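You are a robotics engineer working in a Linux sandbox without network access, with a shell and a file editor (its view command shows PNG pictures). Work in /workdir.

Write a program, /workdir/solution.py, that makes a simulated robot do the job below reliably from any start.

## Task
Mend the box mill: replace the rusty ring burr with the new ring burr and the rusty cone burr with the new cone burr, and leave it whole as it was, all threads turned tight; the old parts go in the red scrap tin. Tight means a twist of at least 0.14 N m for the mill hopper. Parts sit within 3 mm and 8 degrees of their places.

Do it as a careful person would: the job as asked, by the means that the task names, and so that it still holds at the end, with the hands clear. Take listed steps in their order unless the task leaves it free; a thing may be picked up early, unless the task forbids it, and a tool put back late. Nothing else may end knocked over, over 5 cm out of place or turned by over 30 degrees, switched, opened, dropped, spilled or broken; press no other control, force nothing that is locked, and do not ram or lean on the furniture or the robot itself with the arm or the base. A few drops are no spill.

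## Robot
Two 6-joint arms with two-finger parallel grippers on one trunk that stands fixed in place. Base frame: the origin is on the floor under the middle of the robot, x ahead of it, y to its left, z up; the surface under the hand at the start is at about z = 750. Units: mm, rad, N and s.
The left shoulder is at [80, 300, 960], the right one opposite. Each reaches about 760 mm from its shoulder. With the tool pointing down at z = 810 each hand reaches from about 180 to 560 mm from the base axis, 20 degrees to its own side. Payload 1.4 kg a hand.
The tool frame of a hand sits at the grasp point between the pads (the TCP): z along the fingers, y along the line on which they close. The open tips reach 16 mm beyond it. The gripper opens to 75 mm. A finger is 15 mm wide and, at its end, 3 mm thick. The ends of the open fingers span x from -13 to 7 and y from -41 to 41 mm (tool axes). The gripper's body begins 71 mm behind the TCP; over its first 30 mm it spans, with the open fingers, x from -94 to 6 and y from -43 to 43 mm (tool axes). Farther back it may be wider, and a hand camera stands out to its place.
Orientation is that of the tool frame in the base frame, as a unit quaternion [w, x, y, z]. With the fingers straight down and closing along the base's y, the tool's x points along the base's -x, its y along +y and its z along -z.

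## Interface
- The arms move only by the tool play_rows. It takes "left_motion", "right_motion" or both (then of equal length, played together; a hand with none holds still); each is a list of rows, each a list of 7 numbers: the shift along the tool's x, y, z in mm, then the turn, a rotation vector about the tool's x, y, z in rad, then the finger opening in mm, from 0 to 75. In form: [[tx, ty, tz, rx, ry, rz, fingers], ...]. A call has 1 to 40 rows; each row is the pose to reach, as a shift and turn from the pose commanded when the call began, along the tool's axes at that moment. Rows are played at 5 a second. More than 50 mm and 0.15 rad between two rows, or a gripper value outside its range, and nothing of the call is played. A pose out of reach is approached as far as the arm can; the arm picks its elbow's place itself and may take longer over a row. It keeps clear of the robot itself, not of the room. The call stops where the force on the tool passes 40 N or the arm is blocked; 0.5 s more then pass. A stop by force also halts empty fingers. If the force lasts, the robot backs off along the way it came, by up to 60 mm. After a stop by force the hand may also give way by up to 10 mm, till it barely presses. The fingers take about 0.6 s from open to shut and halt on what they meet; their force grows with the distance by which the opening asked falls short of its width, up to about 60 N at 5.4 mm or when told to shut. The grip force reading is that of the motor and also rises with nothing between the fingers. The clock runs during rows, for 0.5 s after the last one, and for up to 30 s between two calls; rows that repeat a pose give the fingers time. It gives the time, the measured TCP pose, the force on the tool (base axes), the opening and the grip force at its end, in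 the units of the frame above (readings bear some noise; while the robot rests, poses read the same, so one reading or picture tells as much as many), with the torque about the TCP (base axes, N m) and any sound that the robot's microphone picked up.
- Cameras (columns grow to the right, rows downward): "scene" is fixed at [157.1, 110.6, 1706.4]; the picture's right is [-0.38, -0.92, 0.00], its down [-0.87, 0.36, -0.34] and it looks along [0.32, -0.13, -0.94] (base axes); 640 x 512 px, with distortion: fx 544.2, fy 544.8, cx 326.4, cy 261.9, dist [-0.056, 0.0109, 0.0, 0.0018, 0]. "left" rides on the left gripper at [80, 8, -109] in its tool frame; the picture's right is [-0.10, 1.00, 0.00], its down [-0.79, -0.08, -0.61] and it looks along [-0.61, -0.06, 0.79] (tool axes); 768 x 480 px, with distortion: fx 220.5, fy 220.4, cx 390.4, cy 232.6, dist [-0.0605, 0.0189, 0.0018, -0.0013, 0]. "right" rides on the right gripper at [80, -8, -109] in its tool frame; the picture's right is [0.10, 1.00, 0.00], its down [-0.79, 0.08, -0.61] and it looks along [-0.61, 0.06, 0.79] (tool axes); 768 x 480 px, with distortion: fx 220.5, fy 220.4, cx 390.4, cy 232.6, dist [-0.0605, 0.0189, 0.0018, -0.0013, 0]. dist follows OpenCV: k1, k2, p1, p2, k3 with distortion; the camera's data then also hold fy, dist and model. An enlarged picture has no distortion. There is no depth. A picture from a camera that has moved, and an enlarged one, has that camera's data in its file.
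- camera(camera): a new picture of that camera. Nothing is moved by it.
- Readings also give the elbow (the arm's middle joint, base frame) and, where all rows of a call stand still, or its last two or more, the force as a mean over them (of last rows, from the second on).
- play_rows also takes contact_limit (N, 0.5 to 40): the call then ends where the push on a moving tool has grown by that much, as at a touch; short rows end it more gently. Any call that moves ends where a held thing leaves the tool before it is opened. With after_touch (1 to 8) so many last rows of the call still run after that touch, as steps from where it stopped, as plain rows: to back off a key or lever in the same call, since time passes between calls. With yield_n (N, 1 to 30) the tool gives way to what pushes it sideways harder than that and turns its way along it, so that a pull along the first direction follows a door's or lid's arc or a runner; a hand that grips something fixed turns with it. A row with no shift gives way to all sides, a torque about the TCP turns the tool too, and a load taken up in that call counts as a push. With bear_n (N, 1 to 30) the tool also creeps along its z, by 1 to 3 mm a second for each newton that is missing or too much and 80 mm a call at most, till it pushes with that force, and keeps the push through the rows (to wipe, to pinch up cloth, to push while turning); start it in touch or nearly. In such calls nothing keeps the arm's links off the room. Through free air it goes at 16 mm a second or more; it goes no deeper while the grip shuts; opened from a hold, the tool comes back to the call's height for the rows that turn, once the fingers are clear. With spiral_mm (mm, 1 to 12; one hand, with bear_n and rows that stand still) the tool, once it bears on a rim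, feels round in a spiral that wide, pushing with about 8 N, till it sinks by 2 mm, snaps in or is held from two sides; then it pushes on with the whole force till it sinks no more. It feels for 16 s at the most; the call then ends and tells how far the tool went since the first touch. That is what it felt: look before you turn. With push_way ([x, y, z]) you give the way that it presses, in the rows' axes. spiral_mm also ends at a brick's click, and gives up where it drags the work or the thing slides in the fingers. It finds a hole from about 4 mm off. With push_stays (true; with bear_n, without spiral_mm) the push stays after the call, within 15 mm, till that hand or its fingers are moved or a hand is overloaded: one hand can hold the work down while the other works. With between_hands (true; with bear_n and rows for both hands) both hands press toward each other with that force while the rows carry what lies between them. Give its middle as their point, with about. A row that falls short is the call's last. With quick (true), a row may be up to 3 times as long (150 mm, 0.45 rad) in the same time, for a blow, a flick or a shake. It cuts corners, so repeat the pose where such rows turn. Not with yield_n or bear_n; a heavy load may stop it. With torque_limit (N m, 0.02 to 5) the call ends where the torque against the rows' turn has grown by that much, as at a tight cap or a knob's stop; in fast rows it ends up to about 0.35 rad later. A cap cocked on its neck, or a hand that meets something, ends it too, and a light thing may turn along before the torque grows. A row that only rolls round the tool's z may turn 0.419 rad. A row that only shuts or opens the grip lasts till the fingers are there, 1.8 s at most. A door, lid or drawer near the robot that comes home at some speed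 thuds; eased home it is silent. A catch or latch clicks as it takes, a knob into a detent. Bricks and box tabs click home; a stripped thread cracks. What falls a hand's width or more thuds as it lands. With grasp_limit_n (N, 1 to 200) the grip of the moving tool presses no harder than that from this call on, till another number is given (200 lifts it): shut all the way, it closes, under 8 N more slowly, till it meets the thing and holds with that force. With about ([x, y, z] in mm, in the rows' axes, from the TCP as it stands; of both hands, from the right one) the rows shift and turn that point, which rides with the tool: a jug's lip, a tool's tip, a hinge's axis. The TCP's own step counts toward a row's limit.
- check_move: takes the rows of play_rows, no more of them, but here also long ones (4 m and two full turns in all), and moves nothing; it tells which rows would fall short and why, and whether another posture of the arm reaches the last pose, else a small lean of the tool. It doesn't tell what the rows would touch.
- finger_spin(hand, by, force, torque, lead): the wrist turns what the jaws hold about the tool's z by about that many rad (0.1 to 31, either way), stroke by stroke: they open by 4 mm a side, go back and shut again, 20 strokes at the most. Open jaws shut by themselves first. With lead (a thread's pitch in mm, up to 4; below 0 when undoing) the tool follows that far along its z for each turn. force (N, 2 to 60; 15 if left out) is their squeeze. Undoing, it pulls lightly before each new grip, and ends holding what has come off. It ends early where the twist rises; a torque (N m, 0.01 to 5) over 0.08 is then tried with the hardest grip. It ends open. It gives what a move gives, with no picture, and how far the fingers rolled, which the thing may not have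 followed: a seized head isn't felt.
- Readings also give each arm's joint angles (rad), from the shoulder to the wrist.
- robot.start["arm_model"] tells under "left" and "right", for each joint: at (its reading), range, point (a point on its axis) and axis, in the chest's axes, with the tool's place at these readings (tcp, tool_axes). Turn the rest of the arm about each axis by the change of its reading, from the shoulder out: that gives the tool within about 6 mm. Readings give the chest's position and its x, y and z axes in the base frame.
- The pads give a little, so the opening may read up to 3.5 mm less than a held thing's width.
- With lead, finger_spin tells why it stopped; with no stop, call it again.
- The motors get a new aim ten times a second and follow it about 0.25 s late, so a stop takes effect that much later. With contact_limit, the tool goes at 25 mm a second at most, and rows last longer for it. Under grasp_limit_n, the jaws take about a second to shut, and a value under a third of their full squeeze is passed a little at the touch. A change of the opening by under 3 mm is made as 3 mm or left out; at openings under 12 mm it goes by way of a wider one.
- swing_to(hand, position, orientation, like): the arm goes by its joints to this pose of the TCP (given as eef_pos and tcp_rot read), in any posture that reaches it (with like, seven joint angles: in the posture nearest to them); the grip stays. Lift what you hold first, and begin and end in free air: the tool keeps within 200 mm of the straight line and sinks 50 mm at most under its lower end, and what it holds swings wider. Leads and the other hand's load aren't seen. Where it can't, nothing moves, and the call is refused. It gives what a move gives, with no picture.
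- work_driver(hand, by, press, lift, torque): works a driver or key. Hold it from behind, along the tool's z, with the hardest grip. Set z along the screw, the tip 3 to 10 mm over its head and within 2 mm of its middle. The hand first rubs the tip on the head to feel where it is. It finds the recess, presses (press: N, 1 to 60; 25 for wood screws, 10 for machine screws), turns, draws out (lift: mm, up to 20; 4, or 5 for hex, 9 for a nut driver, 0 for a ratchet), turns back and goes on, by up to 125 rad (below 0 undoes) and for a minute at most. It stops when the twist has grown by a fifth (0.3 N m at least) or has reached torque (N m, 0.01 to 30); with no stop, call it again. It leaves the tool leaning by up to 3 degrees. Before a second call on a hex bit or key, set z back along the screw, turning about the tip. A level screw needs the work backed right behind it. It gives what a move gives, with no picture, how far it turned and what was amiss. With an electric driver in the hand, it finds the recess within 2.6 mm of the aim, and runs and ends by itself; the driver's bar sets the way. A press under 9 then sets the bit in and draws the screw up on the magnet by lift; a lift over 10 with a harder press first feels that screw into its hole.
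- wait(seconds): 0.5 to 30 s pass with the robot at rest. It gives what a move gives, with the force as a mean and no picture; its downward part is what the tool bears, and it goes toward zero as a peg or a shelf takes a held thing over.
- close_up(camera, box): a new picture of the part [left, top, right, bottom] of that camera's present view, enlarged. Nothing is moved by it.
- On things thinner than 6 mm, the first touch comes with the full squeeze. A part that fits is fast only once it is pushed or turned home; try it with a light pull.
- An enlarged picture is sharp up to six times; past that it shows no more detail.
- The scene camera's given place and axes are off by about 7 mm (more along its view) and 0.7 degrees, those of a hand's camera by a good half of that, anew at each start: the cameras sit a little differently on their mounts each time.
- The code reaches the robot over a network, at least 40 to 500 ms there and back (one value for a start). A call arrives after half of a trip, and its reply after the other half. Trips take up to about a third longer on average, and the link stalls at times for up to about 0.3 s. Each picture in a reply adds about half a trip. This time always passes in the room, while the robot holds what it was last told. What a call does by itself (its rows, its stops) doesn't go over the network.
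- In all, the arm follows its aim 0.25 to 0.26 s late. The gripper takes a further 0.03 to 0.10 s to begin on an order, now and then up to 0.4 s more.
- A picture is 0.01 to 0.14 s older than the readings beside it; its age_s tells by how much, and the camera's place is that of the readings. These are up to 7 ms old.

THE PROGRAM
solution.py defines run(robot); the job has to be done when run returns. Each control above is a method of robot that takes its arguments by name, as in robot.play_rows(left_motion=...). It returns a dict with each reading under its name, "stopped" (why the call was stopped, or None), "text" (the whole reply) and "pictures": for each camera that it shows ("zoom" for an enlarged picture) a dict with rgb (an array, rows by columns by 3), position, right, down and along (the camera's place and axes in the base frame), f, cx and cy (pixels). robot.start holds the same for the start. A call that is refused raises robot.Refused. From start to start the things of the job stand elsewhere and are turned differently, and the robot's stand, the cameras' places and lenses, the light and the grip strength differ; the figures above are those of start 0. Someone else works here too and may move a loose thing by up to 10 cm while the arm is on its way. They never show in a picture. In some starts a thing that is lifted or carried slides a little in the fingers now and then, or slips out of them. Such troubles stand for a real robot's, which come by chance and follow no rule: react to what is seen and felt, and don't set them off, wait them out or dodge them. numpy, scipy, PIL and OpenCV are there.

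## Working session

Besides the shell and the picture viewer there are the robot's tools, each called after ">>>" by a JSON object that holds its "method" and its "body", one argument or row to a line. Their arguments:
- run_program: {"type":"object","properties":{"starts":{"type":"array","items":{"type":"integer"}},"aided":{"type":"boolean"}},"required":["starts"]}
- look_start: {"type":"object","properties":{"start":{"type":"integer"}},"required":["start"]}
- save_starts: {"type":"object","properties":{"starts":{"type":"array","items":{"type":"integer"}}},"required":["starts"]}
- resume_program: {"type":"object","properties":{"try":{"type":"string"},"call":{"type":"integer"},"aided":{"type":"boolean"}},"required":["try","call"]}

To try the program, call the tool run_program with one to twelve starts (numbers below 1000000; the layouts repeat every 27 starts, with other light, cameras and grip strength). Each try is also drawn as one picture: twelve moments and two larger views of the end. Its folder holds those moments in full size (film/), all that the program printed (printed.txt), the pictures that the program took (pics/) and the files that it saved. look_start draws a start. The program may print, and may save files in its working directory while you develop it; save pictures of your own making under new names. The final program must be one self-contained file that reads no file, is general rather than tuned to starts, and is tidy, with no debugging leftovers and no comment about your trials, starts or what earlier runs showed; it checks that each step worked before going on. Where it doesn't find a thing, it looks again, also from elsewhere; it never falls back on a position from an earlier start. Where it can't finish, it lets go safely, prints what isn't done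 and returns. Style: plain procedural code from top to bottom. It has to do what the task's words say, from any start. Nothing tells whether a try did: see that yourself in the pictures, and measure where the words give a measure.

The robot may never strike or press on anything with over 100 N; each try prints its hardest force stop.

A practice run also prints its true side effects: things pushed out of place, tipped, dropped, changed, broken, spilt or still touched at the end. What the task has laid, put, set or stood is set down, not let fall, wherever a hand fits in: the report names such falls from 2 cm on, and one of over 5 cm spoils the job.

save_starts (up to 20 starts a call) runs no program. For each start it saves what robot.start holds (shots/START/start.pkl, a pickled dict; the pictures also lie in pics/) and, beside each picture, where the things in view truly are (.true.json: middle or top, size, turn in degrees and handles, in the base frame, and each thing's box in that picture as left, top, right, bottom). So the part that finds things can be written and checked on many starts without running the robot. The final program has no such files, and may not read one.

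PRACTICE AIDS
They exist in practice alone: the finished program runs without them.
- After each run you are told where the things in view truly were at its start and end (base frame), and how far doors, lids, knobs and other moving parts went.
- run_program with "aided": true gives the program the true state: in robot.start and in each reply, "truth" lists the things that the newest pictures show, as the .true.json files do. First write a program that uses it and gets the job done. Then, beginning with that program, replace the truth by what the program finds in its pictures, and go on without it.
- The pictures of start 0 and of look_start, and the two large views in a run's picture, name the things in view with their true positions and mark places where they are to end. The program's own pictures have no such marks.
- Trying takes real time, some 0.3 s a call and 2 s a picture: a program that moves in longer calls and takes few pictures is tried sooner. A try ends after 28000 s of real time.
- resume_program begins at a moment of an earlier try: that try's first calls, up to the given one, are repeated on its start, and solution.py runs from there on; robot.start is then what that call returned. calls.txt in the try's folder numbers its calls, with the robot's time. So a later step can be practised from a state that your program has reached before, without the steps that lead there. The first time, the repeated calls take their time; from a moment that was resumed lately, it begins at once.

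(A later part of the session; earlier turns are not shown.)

```bash
cd /workdir; sed -n 1,420p solution.py
```

```text
"""Mend the box mill: take it apart, change both burrs and build it up again.

Things are found by drawing models of their edges onto the hand cameras' pictures.
Units are mm, rad and N.  A pose is a pair (rotation matrix, position).
"""
from contextlib import suppress

import cv2
import numpy as np
from scipy.spatial.transform import Rotation

X, Y, Z = np.eye(3)
DEG = np.pi / 180
IDENTITY = (np.eye(3), np.zeros(3))
TABLE = 750.0
SIDE = {'left': 1, 'right': -1}
S = {}  # the robot, its newest readings and all that has been measured


class Trouble(Exception):
    """A step did not work out."""


# ---------------------------------------------------------------- geometry

def unit(v):
    return v / (np.linalg.norm(v, axis=-1, keepdims=True) + 1e-12)


def norm(v):
    return float(np.linalg.norm(v))


def rot(v):
    return cv2.Rodrigues(np.asarray(v, float))[0]


def rotvec(R):
    return Rotation.from_matrix(R).as_rotvec()


def wrap(angle, period=2 * np.pi):
    return (angle + period / 2) % period - period / 2


def heading(v):
    return float(np.arctan2(v[1], v[0]))


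def level(angle):
    return np.array([np.cos(angle), np.sin(angle), 0.0])


def lean(pose):
    return float(np.arccos(np.clip(pose[0][2, 2], -1, 1)))


def chain(a, b):
    return a[0] @ b[0], a[0] @ b[1] + a[1]


def inverse(a):
    return a[0].T, -a[0].T @ a[1]


def apply(a, points):
    return np.asarray(points, float) @ a[0].T + a[1]


def shifted(a, v):
    return a[0], a[1] + v


def turned(a, R, pivot):
    return R @ a[0], pivot + R @ (a[1] - pivot)


def gap(a, b):
    """Shift and rotation vector that lead from pose a to pose b."""
    return np.r_[b[1] - a[1], rotvec(b[0] @ a[0].T)]


def nudged(a, step):
    return rot(step[3:]) @ a[0], a[1] + step[:3]


def line(a, b, mm=25.0, rad=0.1):
    step = gap(a, b)
    n = int(max(1, np.ceil(norm(step[:3]) / mm), np.ceil(norm(step[3:]) / rad)))
    return [nudged(a, step * i / n) for i in range(1, n + 1)]


# ---------------------------------------------------------------- convex solids

def block(xs, ys, zs):
    return np.array([[xs[i], ys[j], z] for z in zs for i, j in ((0, 0), (1, 0), (1, 1), (0, 1))], float)


def drum(r0, z0, r1, z1, x=0.0):
    return np.array([1.02 * r * level(k * 30 * DEG) + [x, 0, z] for r, z in ((r0, z0), (r1, z1)) for k in range(12)])


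def faces(lumps):
    """Fourteen planes for each lump; a lump's corners go round its bottom, then round its top."""
    solids = []
    for corners in lumps:
        low, high = np.split(corners, 2)
        normals = unit(np.cross(np.roll(low, -1, axis=0) - low, high - low))
        normals *= np.sign(((low - corners.mean(0)) * normals).sum(1))[:, None]
        planes = np.vstack([np.c_[normals, -(normals * low).sum(1)], [*-Z, low[0, 2]], [*Z, -high[0, 2]]])
        solids.append(np.resize(planes, (14, 4)))
    return np.array(solids)


def placed(solids, pose, margin=0.0):
    normals = solids[..., :3] @ pose[0].T
    return np.dstack([normals, solids[..., 3] - normals @ pose[1] - margin])


def distances(solids, points):
    """How far each point is from each solid, at least; below zero it is inside."""
    return (solids[..., :3] @ points.T + solids[..., 3:]).max(1)


def hidden(points, eye, solids):
    """Which points the solids hide from the eye."""
    start = solids[..., :3] @ points.T + solids[..., 3:]
    rate = (solids[..., :3] @ eye + solids[..., 3])[..., None] - start + 1e-9
    t = -start / rate
    return (np.where(rate < 0, t, 0).max(1) < np.where(rate > 0, t, 1).min(1).clip(max=1)).any(0)


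# ---------------------------------------------------------------- the arms

DOWN = np.diag([-1.0, 1.0, -1.0])
WRIST = np.array([44.0, 0.0, 166.3])
SHOULDER = {hand: np.array([60.0, 300 * side, 960]) for hand, side in SIDE.items()}
LIMITS = np.array([[-2.58, -1.53, 0.45, -1.535, 0.04, -2.058], [2.58, 2.05, 3.05, 1.535, 3.10, 2.058]])


def linkage(hand, q):
    """The places of shoulder, elbow, forearm's end and wrist, and the axes there."""
    R = rot(-SIDE[hand] * q[0] * Z)
    points = [SHOULDER[hand] + 20 * R[:, 0]]
    for angle, link in ((q[1], (0, 0, 264)), (q[2] - np.pi / 2, (245, 0, 60)), (q[3] - np.pi / 2, (0, 0, -74))):
        R = R @ rot(angle * Y)
        points.append(points[-1] + R @ link)
    return points, R


def forward(hand, q):
    points, R = linkage(hand, q)
    R = R @ rot(SIDE[hand] * (q[4] - np.pi / 2) * X) @ rot(SIDE[hand] * q[5] * Z) @ DOWN
    return R, points[-1] + R @ WRIST


def joints_for(hand, pose):
    """The joint readings at which the tool truly has this pose, or these poses; NaN out of reach."""
    x, y, z = np.moveaxis(pose[1] - pose[0] @ WRIST - SHOULDER[hand], -1, 0)
    M, swing = np.moveaxis(pose[0] @ DOWN, (-2, -1), (0, 1)), np.arctan2(y, x)
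    aside = [np.cos(swing) * M[1, k] - np.sin(swing) * M[0, k] for k in range(3)]
    pitch = np.arctan2(np.cos(swing) * M[0, 2] + np.sin(swing) * M[1, 2], M[2, 2])
    out, up, fore = np.hypot(x, y) - 20 + 74 * np.sin(pitch), z + 74 * np.cos(pitch), np.hypot(245, 60)
    c = (out ** 2 + up ** 2 - 264 ** 2 - fore ** 2) / (2 * 264 * fore)
    bend = np.arccos(np.where(abs(c) < 1, c, np.nan))
    shoulder = np.arctan2(out, up) - np.arctan2(fore * np.sin(bend), 264 + fore * c)
    elbow, side = bend + np.arctan2(60, 245), SIDE[hand]
    q = [-side * swing, shoulder, elbow, pitch - shoulder - elbow + np.pi,
         np.pi / 2 - side * np.arcsin(np.clip(aside[2], -1, 1)), side * np.arctan2(aside[0], aside[1])]
    return np.stack(q, axis=-1) - S['offsets'][hand]


def slack(q):
    """How far the tightest joint is from its end."""
    return np.nan_to_num(np.minimum(q - LIMITS[0], LIMITS[1] - q).min(-1), nan=-1)


def strain(hand, pose):
    """How awkwardly the arm stands in this pose, or these poses; infinite if it can't get there."""
    q = joints_for(hand, pose)
    tilt = np.arccos(np.clip(-pose[0][..., 2, 2], -1, 1))
    cost = (0.1 / np.maximum(slack(q), 0.06)) ** 2 + 0.15 * q[..., 5] ** 2 + (tilt - 0.15) ** 2
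    return np.where(slack(q) > 0.06, cost, np.inf)


def bearing(hand, point):
    return heading(point - SHOULDER[hand])


def span(hand, points):
    return np.linalg.norm((points - SHOULDER[hand])[..., :2], axis=-1)


def pointing(yaw, tilt):
    """Fingers down, the camera behind them as seen along yaw, then tilted forward by tilt."""
    return rot(yaw * Z) @ rot(-tilt * Y) @ DOWN


def reading(hand, name):
    return np.array(S['now'][hand + '_' + name], float)


def joints(hand):
    return np.delete(reading(hand, 'joint angles'), 2)


def opening(hand):
    return float(reading(hand, 'grip_width'))


def tool(hand):
    """Where the tool truly is, as far as its joints' offsets are known."""
    q = joints(hand)
    return shifted(forward(hand, q + S['offsets'][hand]), reading(hand, 'eef_pos') - forward(hand, q)[1])


def act(control, **arguments):
    try:
        reply = getattr(S['robot'], control)(**arguments)
    except S['robot'].Refused as refusal:
        raise Trouble('the robot refused a move (%s)' % refusal)
    if 'left_eef_pos' in reply:
        S['now'] = reply
    S['heard'] += str(reply.get('heard') or '')
    return reply


def play(hand, moves, **options):
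    """Play these shifts and turns, and keep track of what the hand holds."""
    reply = act('play_rows', **{hand + '_motion': [[*map(float, move), S['fingers'][hand]] for move in moves]}, **options)
    if hand in S['held']:
        name, grip = S['held'][hand]
        S['poses'][name] = chain(tool(hand), grip)
        if opening(hand) < model(name)['width'] - 4:
            del S['held'][hand]
            S['unsure'].add(name)
            raise Trouble('the %s slipped from the fingers' % name)
    if reply['stopped'] and not options:
        raise Trouble('the %s arm was stopped (%s)' % (hand, reply['stopped']))
    return reply


def follow(hand, poses, **options):
    """Lead the tool through these poses; gives the reply of the last call."""
    for first in range(0, len(poses), 22):
        lead = [tool(hand)] + line(tool(hand), poses[first], 45, 0.14)
        path = [joints_for(hand, pose) for pose in lead + poses[first + 1:first + 22]]
        if np.isnan(path).any():
            raise Trouble('a pose is out of reach')
        here = inverse(forward(hand, path[0]))
        reply = play(hand, [gap(IDENTITY, chain(here, forward(hand, q))) for q in path[1:]], **options)
        if reply['stopped']:
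            break
    return reply


def glide(hand, pose, mm=25.0):
    follow(hand, line(tool(hand), pose, mm))


def settle(hand, pose, within=0.7):
    """The joints stick a little: ask again for most of what is missing."""
    for _ in range(3):
        miss = gap(tool(hand), pose)
        if norm(miss[:3] * [1, 1, 0.4]) < within and norm(miss[3:]) < DEG:
            break
        glide(hand, nudged(tool(hand), 0.8 * miss))


def set_fingers(hand, width, **options):
    S['fingers'][hand] = float(width)
    play(hand, np.zeros((2, 6)), **options)


def press(hand, force, rows, **options):
    """Bear straight down with this force."""
    return play(hand, np.zeros((rows, 6)), bear_n=force, push_way=(-tool(hand)[0][2]).tolist(), **options)


# ---------------------------------------------------------------- edge models

def segment(a, b, n):
    """Points along a straight edge, each with its tangent."""
    a, b = np.array(a, float), np.array(b, float)
    return np.c_[a + np.outer((np.arange(n) + 0.5) / n, b - a), np.tile(unit(b - a), (n, 1))]


def circle(r, z, n, x=0.0):
    a = 2 * np.pi * (np.arange(n) + 0.5) / n
    return np.c_[x + r * np.cos(a), r * np.sin(a), np.full(n, z), -np.sin(a), np.cos(a), np.zeros(n)]


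def flanks(r0, z0, r1, z1, n, eye, x=0.0):
    """The two outlines of an upright cylinder or cone."""
    foot = x * X
    ratio = (r0 + (r1 - r0) * (eye[2] - z0) / (z1 - z0)) / (norm((eye - foot)[:2]) + 1e-9)
    if abs(ratio) > 0.97:
        return np.zeros((0, 6))
    ways = [level(heading(eye - foot) + s * np.arccos(ratio)) for s in (1, -1)]
    return np.vstack([segment(foot + r0 * u + z0 * Z, foot + r1 * u + z1 * Z, n) for u in ways])


def fillet(r, z, radius, n, eye, x=0.0):
    """The outline of a cylinder's rounded top edge."""
    edge = circle(r - radius, z - radius, n, x)
    across = unit(np.cross(edge[:, 3:], eye - edge[:, :3]))
    across *= np.sign((across[:, :2] * (edge[:, :2] - [x, 0])).sum(1))[:, None]
    edge[:, :3] += radius * across
    return edge[across[:, 2] > 0]


def slab(length, width, low, high, radius, corner, eye):
    """The outline of a flat box with rounded edges."""
    edges = []
    for k in range(4):
        u, v = level(k * np.pi / 2), level((k + 1) * np.pi / 2)
        out, along = (width / 2, length / 2) if k % 2 else (length / 2, width / 2)
        near = eye @ u > out
        core = (out - radius) * u + (low + radius if near else high - radius) * Z
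        edge = segment(core - (along - corner) * v, core + (along - corner) * v, 24)
        across = unit(np.cross(v, core - eye))
        edge[:, :3] += radius * across * np.sign(across @ (u - Z if near else u + Z))
        edges.append(edge)
    return np.vstack(edges)


def facing(edge, eye):
    """That side of a circle round the z axis which faces the eye."""
    return edge[((eye[:2] - edge[:, :2]) * edge[:, :2]).sum(1) > 0]


def through(edge, eye, r, z):
    """The points that the eye sees through a round hole at height z."""
    crossing = edge[:, :3] + (eye - edge[:, :3]) * ((z - edge[:, 2]) / (eye[2] - edge[:, 2]))[:, None]
    return edge[np.hypot(crossing[:, 0], crossing[:, 1]) < r - 0.5]


def in_sight(edges, eye, solids):
    edges = np.vstack(edges)
    return edges[~hidden(edges[:, :3], eye, solids)]


# ---------------------------------------------------------------- the things' shapes

def ring_edges(eye):
    top, mouth, foot, throat = circle(20.75, 20, 60), circle(16.55, 20, 60), circle(20.75, 1.2, 30), circle(13.6, 0, 30)
    sides = flanks(20.75, 3, 20.75, 18, 5, eye)
    if eye[2] > 22:
        return np.vstack([top, mouth, facing(foot, eye), through(throat, eye, 16.55, 20), sides])
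    if eye[2] < -2:
        return np.vstack([facing(top, eye), circle(19.6, 0, 60), circle(14.2, 0, 60), sides])
    return np.vstack([facing(top, eye), facing(foot, eye), sides])


def cone_edges(eye):
    top, foot = circle(7.85, 34, 40), circle(11.6, 0, 20)
    sides = [flanks(7.85, 20, 7.85, 33, 6, eye), flanks(12, 1, 8.7, 16, 6, eye)]
    if eye[2] > 36:
        return np.vstack([top, circle(3.33, 34, 20), facing(foot, eye), *sides])
    if eye[2] < -2:
        return np.vstack([facing(top, eye), circle(11.6, 0, 40), circle(3.33, 0, 20), *sides])
    return np.vstack([facing(top, eye), facing(foot, eye), *sides])


def hopper_edges(eye):
    top, foot, sides = circle(29, 50, 60), circle(29, 0, 40), flanks(29, 3, 29, 47, 12, eye)
    if eye[2] > 52:
        return np.vstack([top, circle(25.8, 50, 60), circle(7.9, 50, 30), circle(3.6, 50, 16), facing(foot, eye), sides])
    if eye[2] < -2:  # the hub counts even where the wall hides it, or an upright hopper would fit as well
        return np.vstack([facing(top, eye), circle(29, 0, 60), circle(25.8, 0, 60), circle(7.9, 42, 22), sides])
    return np.vstack([facing(top, eye), facing(foot, eye), sides])


CRANK_CORE = faces([drum(8.8, 1, 8.8, 17), block((0, 74), (-4.3, 4.3), (0.8, 3)), drum(9.3, 8, 9.3, 26, 67)])
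MILL_CORE = faces([block((-49.3, 49.3), (-49.3, 49.3), (76.5, 78.2)), block((-46, 46), (-46, 46), (8, 74)),
                   drum(2.5, 86, 2.5, 149), drum(27.9, 85, 27.9, 134.7)])


def crank_edges(eye):
    foot = circle(9.9, 0, 24)
    edges = [fillet(9.9, 19.6, 2.4, 40, eye), flanks(9.9, 4, 9.9, 17, 10, eye), foot if eye[2] < 0 else facing(foot, eye),
             fillet(10.85, 29.9, 5.1, 30, eye, 67), flanks(10.85, 13, 10.85, 24, 8, eye, 67)]
    for y in (4.85, -4.85):
        z = 0.4 if (eye[1] / y > 1) == (eye[2] > 2) else 3.4
        edges.append(segment([13, y, z], [57, y, z], 24))
    return in_sight(edges, eye, CRANK_CORE)


def mill_edges(eye):
    """The box; with the hopper while that is screwed down, else with the seat and spindle unless a lost part may hide them."""
    edges = [slab(102.1, 102.1, 75.05, 79.65, 1.5, 4, eye), slab(108, 108, 2.95, 13.05, 1.5, 7, eye)]
    if S['thread'] == 0:
        edges += [circle(29, 135, 60), circle(25.76, 135, 60), flanks(29, 88, 29, 132, 12, eye)]
        return in_sight(edges, eye, MILL_CORE)
    if S['unsure'] <= set(BIG):
        edges += [circle(25.3, 93.3, 60), circle(21.05, 93.3, 60), flanks(2.97, 105, 2.97, 149, 14, eye), circle(1.8, 151.4, 8)]
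    parts = [placed(model(name)['solids'], in_mill(S['poses'][name]), -0.7) for name in riders('mill')]
    return in_sight(edges, eye, np.vstack([MILL_CORE[:3], *parts]))


def tin_edges(eye):
    return slab(150, 120, 0, 28, 2.5, 16, eye)


def board_edges(eye):
    return slab(140, 90, 0, 16, 2.5, 5, eye)


def finger_edges(width):
    pieces = (((3.5, 0, 15.9), (-6.4, 0, 15.9), 12), ((-8.7, 0, 14), (-37.4, 0, -28), 24),
              ((6.6, 2.25, 14), (6.45, 5.9, -6), 20), ((6.4, 7.1, -12), (6.8, 18.4, -40), 20))
    return np.vstack([segment([x0, s * (width / 2 + y0), z0], [x1, s * (width / 2 + y1), z1], n)
                      for s in (1, -1) for (x0, y0, z0), (x1, y1, z1), n in pieces])


def hand_solids(width):
    """The gripper's body and the fingers in the tool frame, a little oversize."""
    lumps = [block((-95, 8), (-75, 75), (-160, -68))]
    for s in (1, -1):
        slices = [block((back, 7.8), (s * (width / 2 - 0.6), s * (width / 2 + out)), [z])
```

```bash
cd /workdir; sed -n 420,800p solution.py
```

```text
        slices = [block((back, 7.8), (s * (width / 2 - 0.6), s * (width / 2 + out)), [z])
                  for z, back, out in ((-71, -68, 33), (-9, -26, 7.8), (17, -8.5, 3))]
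        lumps += [np.vstack(slices[:2]), np.vstack(slices[1:])]
    return faces(lumps)


def thing(edges, lumps, middle, **figures):
    return dict(edges=edges, solids=faces(lumps), corners=np.vstack(lumps), middle=np.array(middle, float), **figures)


# size: half the width of a close-up; sure: the least share of its edges that a picture must bear out.
# Big things: top is the half length, half width and height of what they carry parts on; period their symmetry.
# Parts: home and mouth are the heights in the mill where the foot ends and where it has to find its way in;
# width and gape the jaws' opening with and round the part; holds the points of its axis that may be gripped
# (height, and depth beyond the TCP); tilts the ways in which it comes to rest.
MODELS = {
    'mill': thing(mill_edges, [block((-55, 55), (-55, 55), (0, 80)), drum(25.3, 80, 25.3, 93.3), drum(3, 93, 3, 151.4)],
                  (0, 0, 70), size=85, sure=0.58, top=(51, 51, 80), period=90),
    'tin': thing(tin_edges, [block((-75, 75), (-60, 60), (0, 4))]
                 + [block((s * 69, s * 75), (-60, 60), (0, 28)) for s in (1, -1)]
                 + [block((-75, 75), (s * 54, s * 60), (0, 28)) for s in (1, -1)],
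                 (0, 0, 14), size=90, sure=0.68, top=(69, 54, 4), period=180),
    'board': thing(board_edges, [block((-70, 70), (-45, 45), (0, 16))],
                   (0, 0, 8), size=85, sure=0.6, top=(70, 45, 16), period=180),
    'ring': thing(ring_edges, [drum(20.75, 0, 20.75, 20)], (0, 0, 10), size=26, sure=0.45,
                  home=85, mouth=93.3, width=40.2, gape=62, holds=((17.5, 10), (13, 10)), tilts=(0, 90, 180)),
    'cone': thing(cone_edges, [drum(11.6, 0, 8.5, 18), drum(7.85, 18, 7.85, 34)], (0, 0, 17), size=22, sure=0.38,
                  home=85, mouth=151.4, width=13.6, gape=36, holds=((30, 10), (27, 14.5)), tilts=(0, 96.3, 180)),
    'hopper': thing(hopper_edges, [drum(29, 0, 29, 50)], (0, 0, 25), size=42, sure=0.5,
                    home=89, mouth=111, width=55.8, gape=75, holds=((29, 10),), tilts=(0, 90, 180)),
    'crank': thing(crank_edges, [drum(9.9, 0, 9.9, 20), block((20, 75), (-5, 5), (0, 4)), drum(11, 4, 11, 30, 67)],
                   (30, 0, 10), size=50, sure=0.55,
                   home=141, mouth=151.4, width=18.3, gape=40, holds=((11.5, 10), (15.5, 10)), tilts=(0, 90))}
BIG = ('mill', 'tin', 'board')
THREAD, PITCH = 4 * np.pi, 2.0  # the hopper's thread: its length as an angle, and its rise in one turn


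def model(name):
    return MODELS[name.split()[-1]]


# ---------------------------------------------------------------- fitting models to pictures

def contrast(rgb):
    """Brightness and warmth, evened out for the light; colour counts most, since glints have none."""
    img = cv2.GaussianBlur(rgb.astype(np.float32), (0, 0), 0.8)
    light = cv2.GaussianBlur(img.mean(2), (0, 0), 6)[..., None]
    return np.dstack([0.6 * img.mean(2), 1.5 * (img[..., 0] - img[..., 2])]) * (110 / (light + 30))


def as_picture(data):
    """A picture with its camera's pose (columns right, down, along) and a copy for finding edges."""
    axes = np.array([data['right'], data['down'], data['along']], float).T
    pic = {key: data[key] for key in ('rgb', 'f', 'cx', 'cy')}
    pic.update(pose=(Rotation.from_matrix(axes).as_matrix(), np.array(data['position'], float)),
               fy=data.get('fy', data['f']), dist=data.get('dist'), img=contrast(data['rgb']))
    return pic


def project(pic, points):
    c = apply(inverse(pic['pose']), np.atleast_2d(points))
    x, y = (c[:, :2] / c[:, 2:].clip(min=1)).T
    if pic['dist'] is not None:
        k1, k2, p1, p2, k3 = pic['dist']
        r2 = (x * x + y * y).clip(max=6)
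        g = 1 + k1 * r2 + k2 * r2 ** 2 + k3 * r2 ** 3
        x, y = x * g + 2 * p1 * x * y + p2 * (r2 + 2 * x * x), y * g + p1 * (r2 + 2 * y * y) + 2 * p2 * x * y
    return np.c_[pic['cx'] + pic['f'] * x, pic['cy'] + pic['fy'] * y]


def px_per_mm(pic, point):
    return pic['f'] / max(30.0, (point - pic['pose'][1]) @ pic['pose'][0][:, 2])


def seen(pic, points):
    """Which points lie within the picture and aren't hidden."""
    uv = project(pic, points)
    ok = ((uv > 4) & (uv < np.array(pic['rgb'].shape[1::-1]) - 5)).all(1)
    return ok & ~hidden(points, pic['pose'][1], pic['blockers'])


def outline(pic, shape, pose):
    """The model's visible edge points, their pixels and the normals there."""
    edges = shape(apply(inverse(pose), pic['pose'][1]))
    edges = edges[seen(pic, apply(pose, edges[:, :3]))]
    points = apply(pose, edges[:, :3])
    uv = project(pic, points)
    along = unit(project(pic, points + 0.1 * edges[:, 3:] @ pose[0].T) - uv)
    return points, uv, np.c_[-along[:, 1], along[:, 0]]


def in_view(pic, shape, pose):
    """The share of a model's edges that this picture is able to show."""
    return seen(pic, apply(pose, shape(apply(inverse(pose), pic['pose'][1]))[:, :3])).mean()


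def sample(img, uv):
    uv = uv.astype(np.float32)
    return cv2.remap(img, uv[..., 0], uv[..., 1], cv2.INTER_LINEAR, borderMode=cv2.BORDER_REPLICATE)


def nearest_edges(pic, uv, normals, width, window):
    """For each point, the way along its normal to the likeliest edge, and how clear that edge is."""
    reach = int(max(2.5 * width, window)) + 3
    steps = np.arange(-reach, reach + 1.0)
    rays = uv[:, None] + normals[:, None] * steps[:, None]
    along = np.c_[-normals[:, 1], normals[:, 0]][:, None]
    profile = sum(sample(pic['img'], rays + k * along) for k in (-4, -2, 0, 2, 4)) / 5
    slope = np.linalg.norm(profile[:, 2:] - profile[:, :-2], axis=2) / 2
    left, mid, right = slope[:, :-2], slope[:, 1:-1], slope[:, 2:]
    peaks = ((mid > left) & (mid >= right)) * mid
    k = (peaks * np.exp(-0.5 * (steps[2:-2] / width) ** 2)).argmax(1)
    i = np.arange(len(k))
    a, b, c = left[i, k], mid[i, k], right[i, k]
    way = steps[2:-2][k] + (0.5 * (a - c) / np.minimum(a - 2 * b + c, -1e-6)).clip(-0.5, 0.5)
    return way, np.sqrt(peaks[i, k] / (mid.max(1) + 1e-3)) * b ** 2 / (b ** 2 + 9)


def stiffness(shift, turn, axes=np.eye(3)):
    """Inverse covariance of a pose with these spreads: mm along the base's axes, degrees about the given ones."""
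    out = np.zeros((6, 6))
    out[:3, :3] = np.eye(3) / np.square(shift)
    out[3:, 3:] = axes / np.square(np.array(turn) * DEG) @ axes.T
    return out


def fit(pics, shape, guess, spreads, widths):
    """Draw the model onto the pictures' edges, looking ever less widely for them.
    Gives the share of the model's visible edges that the pictures bear out, and the pose."""
    pose, prior = guess, stiffness(*spreads, guess[0])
    for width in widths:
        found = []
        for pic in pics:
            points, uv, normals = outline(pic, shape, pose)
            if len(points) < 5:
                continue
            scale = px_per_mm(pic, points.mean(0))
            spread = max(1.3, width * scale)
            push = np.array([((project(pic, points + 0.01 * e) - uv) * normals).sum(1) for e in (X, Y, Z)]).T * 100
            way, weight = nearest_edges(pic, uv, normals, spread, 2.5 * scale)
            found.append((np.c_[push, np.cross(points - pose[1], push)] / spread, way / spread, weight))
        if not found:
            return 0.0, guess
        rows, ways, weights = map(np.concatenate, zip(*found))
        step, pull = np.zeros(6), prior @ gap(pose, guess)
        for _ in range(5):
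            miss = 2.5 * (ways - rows @ step)
            trusted = rows.T * weights / (1 + miss ** 2)
            step = np.linalg.solve(trusted @ rows + prior, trusted @ ways + pull)
        pose = nudged(pose, step)
    return float((weights / (1 + (miss / 2) ** 4)).sum() / max(len(miss), 30)), pose


def all_round(pic, shape, pose):
    """The share of the model's edges that the picture bears out, among those of the direction where it is least."""
    points, uv, normals = outline(pic, shape, pose)
    if len(points) < 10:
        return 0.0
    scale = px_per_mm(pic, pose[1])
    spread = max(1.3, 0.2 * scale)
    way, weight = nearest_edges(pic, uv, normals, spread, 2.5 * scale)
    crowd = np.exp(-((uv[:, None] - uv) ** 2).sum(2) / (2 * scale) ** 2).sum(1)
    lengths = np.array([normals @ level(k * np.pi / 8)[:2] for k in range(8)]) ** 8 / crowd
    return float((lengths @ (weight / (1 + (1.25 * way / spread) ** 4)) / (lengths.sum(1) + 1e-6)).min())


def slopes(img, scale):
    small = cv2.resize(img, None, fx=scale, fy=scale, interpolation=cv2.INTER_AREA)
    return cv2.Sobel(small, -1, 1, 0) / 8, cv2.Sobel(small, -1, 0, 1) / 8


def speckle(pic, points, grain, blur):
    """How much the picture's edges run in all directions about these points, seen in pixels of so many mm."""
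    scale = min(1.0, 1 / (grain * px_per_mm(pic, points.mean(0))))
    gx, gy = slopes(pic['img'], scale)
    weight = 1 / (np.sqrt((gx ** 2 + gy ** 2).sum(2)) + 8) ** 2
    a, b, c = (cv2.GaussianBlur((u * v).sum(2) * weight, (0, 0), blur) for u, v in ((gx, gx), (gx, gy), (gy, gy)))
    least = ((a + c) / 2 - np.hypot((a - c) / 2, b)).clip(min=0)
    return sample(np.sqrt(least), project(pic, points)[None] * scale)[0]


def edge_maps(img, scale, border):
    """For twelve directions, how much each pixel of the shrunken picture looks like such an edge."""
    gx, gy = slopes(img, scale)
    full = np.sqrt((gx ** 2 + gy ** 2).sum(2))
    maps = []
    for k in range(12):
        part = np.linalg.norm(gx * np.cos(k * 15 * DEG) + gy * np.sin(k * 15 * DEG), axis=2)
        score = (part / (full + 1e-3)) ** 6 * full / (full + 6)
        maps.append(np.pad(cv2.GaussianBlur(score.astype(np.float32), (0, 0), 0.7), border))
    return maps


def seek(pics, shape, poses, reach, grain, plane=np.eye(3)):
    """Slide each pose by up to reach along the plane's first two axes; gives (score, pose), the best first."""
    middle = np.mean([pose[1] for pose in poses], axis=0)
    steps = np.linspace(-reach, reach, 2 * int(reach / grain) + 3)
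    shifts = np.dstack(np.meshgrid(steps, steps)).reshape(-1, 2) @ plane[:, :2].T
    votes, counts = np.zeros((len(poses), len(shifts))), np.zeros(len(poses))
    for pic in pics:
        scale = min(1.0, 1 / (grain * px_per_mm(pic, middle)))
        r = int(1.5 * reach * px_per_mm(pic, middle) * scale) + 2
        maps = edge_maps(pic['img'], scale, r + 1)
        for i, pose in enumerate(poses):
            points, uv, normals = outline(pic, shape, pose)
            if len(points) < 5:
                continue
            total = np.zeros((2 * r + 1, 2 * r + 1), np.float32)
            kinds = np.rint(np.arctan2(normals[:, 1], normals[:, 0]) / (15 * DEG)).astype(int) % 12
            for (u, v), k in zip(np.rint((uv + 0.5) * scale + 0.5).astype(int), kinds):
                total += maps[k][v:v + 2 * r + 1, u:u + 2 * r + 1]
            moved = (project(pic, points.mean(0) + shifts) - project(pic, points.mean(0))) * scale
            votes[i] += sample(total, moved[None] + r)[0] * (abs(moved).max(1) <= r)
            counts[i] += len(points)
    scores = votes.max(1) / counts.clip(min=max(30, 0.5 * counts.max()))
    return [(scores[i], shifted(poses[i], shifts[votes[i].argmax()])) for i in np.argsort(-scores)]


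def best(results):
    return max(results, key=lambda result: result[0])


def preferring(results):
    """The first of these (score, pose), unless another is clearly better."""
    return best(results) if best(results)[0] > results[0][0] + 0.05 else results[0]


def match(pic, shape, guesses, reach, grain, spreads, plane=np.eye(3)):
    """The best fit among the guesses, each slid by up to reach: score and pose."""
    widths = grain * np.array([2, 2, 1.4, 1, 0.7, 0.4, 0.3, 0.3])
    return best(fit([pic], shape, pose, spreads, widths) for _, pose in seek([pic], shape, guesses, reach, grain, plane)[:5])


# ---------------------------------------------------------------- where things are

def middle(name, pose=None):
    return apply(pose or S['poses'][name], model(name)['middle'])


def holder(name):
    return next((hand for hand, (held, _) in S['held'].items() if held == name), None)


def outside(name, point):
    """How far the point is beyond the top of a big thing, seen from above."""
    return (abs(apply(inverse(S['poses'][name]), point)[:2]) - model(name)['top'][:2]).max()


def riders(name):
    """The parts that lie on or in this thing."""
    if name not in BIG or name not in S['poses']:
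        return []
    return [part for part, pose in S['poses'].items()
            if part not in BIG and not holder(part) and outside(name, pose[1]) < 0]


def in_mill(pose):
    return chain(inverse(S['poses']['mill']), pose)


def on_spindle(pose):
    foot = in_mill(pose)[1]
    return norm(foot[:2]) < 30 and 80 < foot[2] < 155


def over_mill(pose):
    return outside('mill', pose[1]) < 30 and pose[1][2] > TABLE + 80


def note(name, pose):
    """Take down where a thing has been seen; what lies on it or in it has gone along."""
    if name in BIG and name in S['poses']:
        old = S['poses'][name]
        turn = heading(pose[0][:, 0]) - heading(old[0][:, 0])
        pose = pose[0] @ rot((wrap(turn, model(name)['period'] * DEG) - turn) * Z), pose[1]
        for part in riders(name):
            S['poses'][part] = chain(pose, chain(inverse(old), S['poses'][part]))
    S['poses'][name] = pose
    S['unsure'].discard(name)


def solids_about(skip=(), margin=0.0):
    """The solids of all things at rest whose places are known."""
    return [placed(model(name)['solids'], pose, margin) for name, pose in S['poses'].items()
            if name not in skip and not holder(name) and (name in BIG or name not in S['unsure'])]


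def levelled(pose):
    return rot(heading(pose[0][:, 0]) * Z), pose[1] * [1, 1, 0] + TABLE * Z


def resting(name, R, point):
    """The part turned by R, with its middle over the point and its lowest corner at that height."""
    return R, point - R @ model(name)['middle'] * [1, 1, 0] - (model(name)['corners'] @ R[2]).min() * Z


def either_way_up(name, pose):
    """The pose; and its opposite, for the parts that look much the same upside down but don't fit that way."""
    if name not in ('new ring', 'hopper'):
        return [pose]
    ways = [pose, turned(pose, rot(np.pi * pose[0][:, 0]), middle(name, pose))]
    return [min(ways, key=lean)] if on_spindle((pose[0], middle(name, pose))) else ways


# ---------------------------------------------------------------- keeping clear

BODY = faces([block((-200, 178), (-478, 478), (815, 858))]
             + [drum(50, 850, 50, 1100) + [60, 300 * side, 0] for side in SIDE.values()])
TABLE_TOP = faces([block((-2000, 2000), (-2000, 2000), (0, TABLE))])
HOVER = 40  # the hand waits this far over its goal while it looks
ALOFT = 167  # with its foot at this height over the mill's, a part clears the spindle


def hand_balls(width):
    """The hand as balls (x, y, z, radius) in the tool frame; all but the fingertips have a margin."""
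    balls = [(x, y, z, 17) for x in (-84, -57, -31, -4) for y in (-32, -11, 11, 32) for z in (-82, -94)]
    balls += [(-44, 0, -125, 36), (-44, 0, -160, 36), (10, 0, -135, 12), (35, 0, -130, 12), (60, 0, -125, 12), (88, 0, -119, 27)]
    for z, back, thick in ((14.5, -7.5, 3), (12.5, -9.7, 3), (9, -12, 3.6), (4, -15.5, 4.6), (-2, -19.6, 6), (-10, -25, 8),
                           (-20, -32, 12), (-33, -43, 18), (-48, -62, 24), (-62, -88, 28)):
        front = 5.5 if z > 14 else 7
        for x in np.linspace(back + thick / 2, front - thick / 2, 5):
            balls += [(x, s * (width + thick) / 2, z, thick / 2) for s in (1, -1)]
    return np.array(balls, float)


def load_balls(name, grip):
    points = apply(grip, np.vstack([model(name)['corners'], np.zeros(3)]))
    return np.c_[points, np.zeros(len(points))]


def arm_balls(hand, pose, balls):
    """The balls of the hand in this pose, with those of forearm and wrist, in the base frame."""
    (_, elbow, fore, wrist), R = linkage(hand, joints_for(hand, pose))
    arm = np.vstack([np.linspace(elbow, fore, 6), wrist, wrist + 55 * R[:, 0]])
    return np.vstack([np.c_[apply(pose, balls[:, :3]), balls[:, 3]], np.c_[arm, np.full(len(arm), 44)]])


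def fence(points, margin, slope=0.0):
    """A solid round these points, wider by the margin, and by the slope with height."""
    ways = np.array([level(k * np.pi / 7) for k in range(14)])
    return np.c_[ways - slope * Z, slope * TABLE - margin - (ways @ np.transpose(points)).max(1)][None]


def obstacles(hand, skip=()):
    """The solids that this arm must keep out of; the first is the known room, which it must keep in."""
    other, = set(SIDE) - {hand}
    known = [S['poses'][name][1] for name in (*BIG, *skip) if name in S['poses']]
    known += [shoulder + 160 * level(swing) for shoulder in SHOULDER.values() for swing in (-0.7, 0, 0.7, np.pi)]
    room = fence(known, 140 + 25 * S['attempt'], 0.3)
    idle = arm_balls(other, parked(other) if other == S['busy'] else tool(other), hand_balls(75))
    extent = np.c_[(idle[:, :3] - idle[:, 3:]).min(0), (idle[:, :3] + idle[:, 3:]).max(0)]
    return np.vstack([room, TABLE_TOP, BODY, faces([block(*extent)]), *solids_about(skip)])


def clearances(hand, pose, balls, solids):
    balls = arm_balls(hand, pose, balls)
    away = distances(solids, balls[:, :3])
    away[0] *= -1
    return (away - balls[:, 3]).min(1)


def crowding(hand, pose, balls, solids):
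    """How near the arm comes to things in this pose: zero in the open, infinite at a touch."""
    room = clearances(hand, pose, balls, solids)
    return (4 / room - 0.08).clip(min=0).sum() if room.min() > 1 else np.inf


def raised(hand, pose, height):
    """The pose lifted toward this height, and drawn in or out as far as the arm needs for that."""
    outward = level(bearing(hand, pose[1]))
    steps = np.array([up * Z + out * outward for up in np.linspace(0, max(height - pose[1][2], 0), 8)
                      for out in range(-250, 110, 10)])
    poses = shifted(pose, steps)
    cost = abs(steps @ outward) - 3 * steps[:, 2] + 10 * strain(hand, poses).clip(max=100)
    cost -= 3000 * slack(joints_for(hand, poses)).clip(max=0.06)
    return shifted(pose, steps[cost.argmin()])


def route(hand, start, goal, height):
    """Up, across by the joints and down; a corner is given twice, or the arm would cut it."""
    first, last = raised(hand, start, height), raised(hand, goal, height)
```

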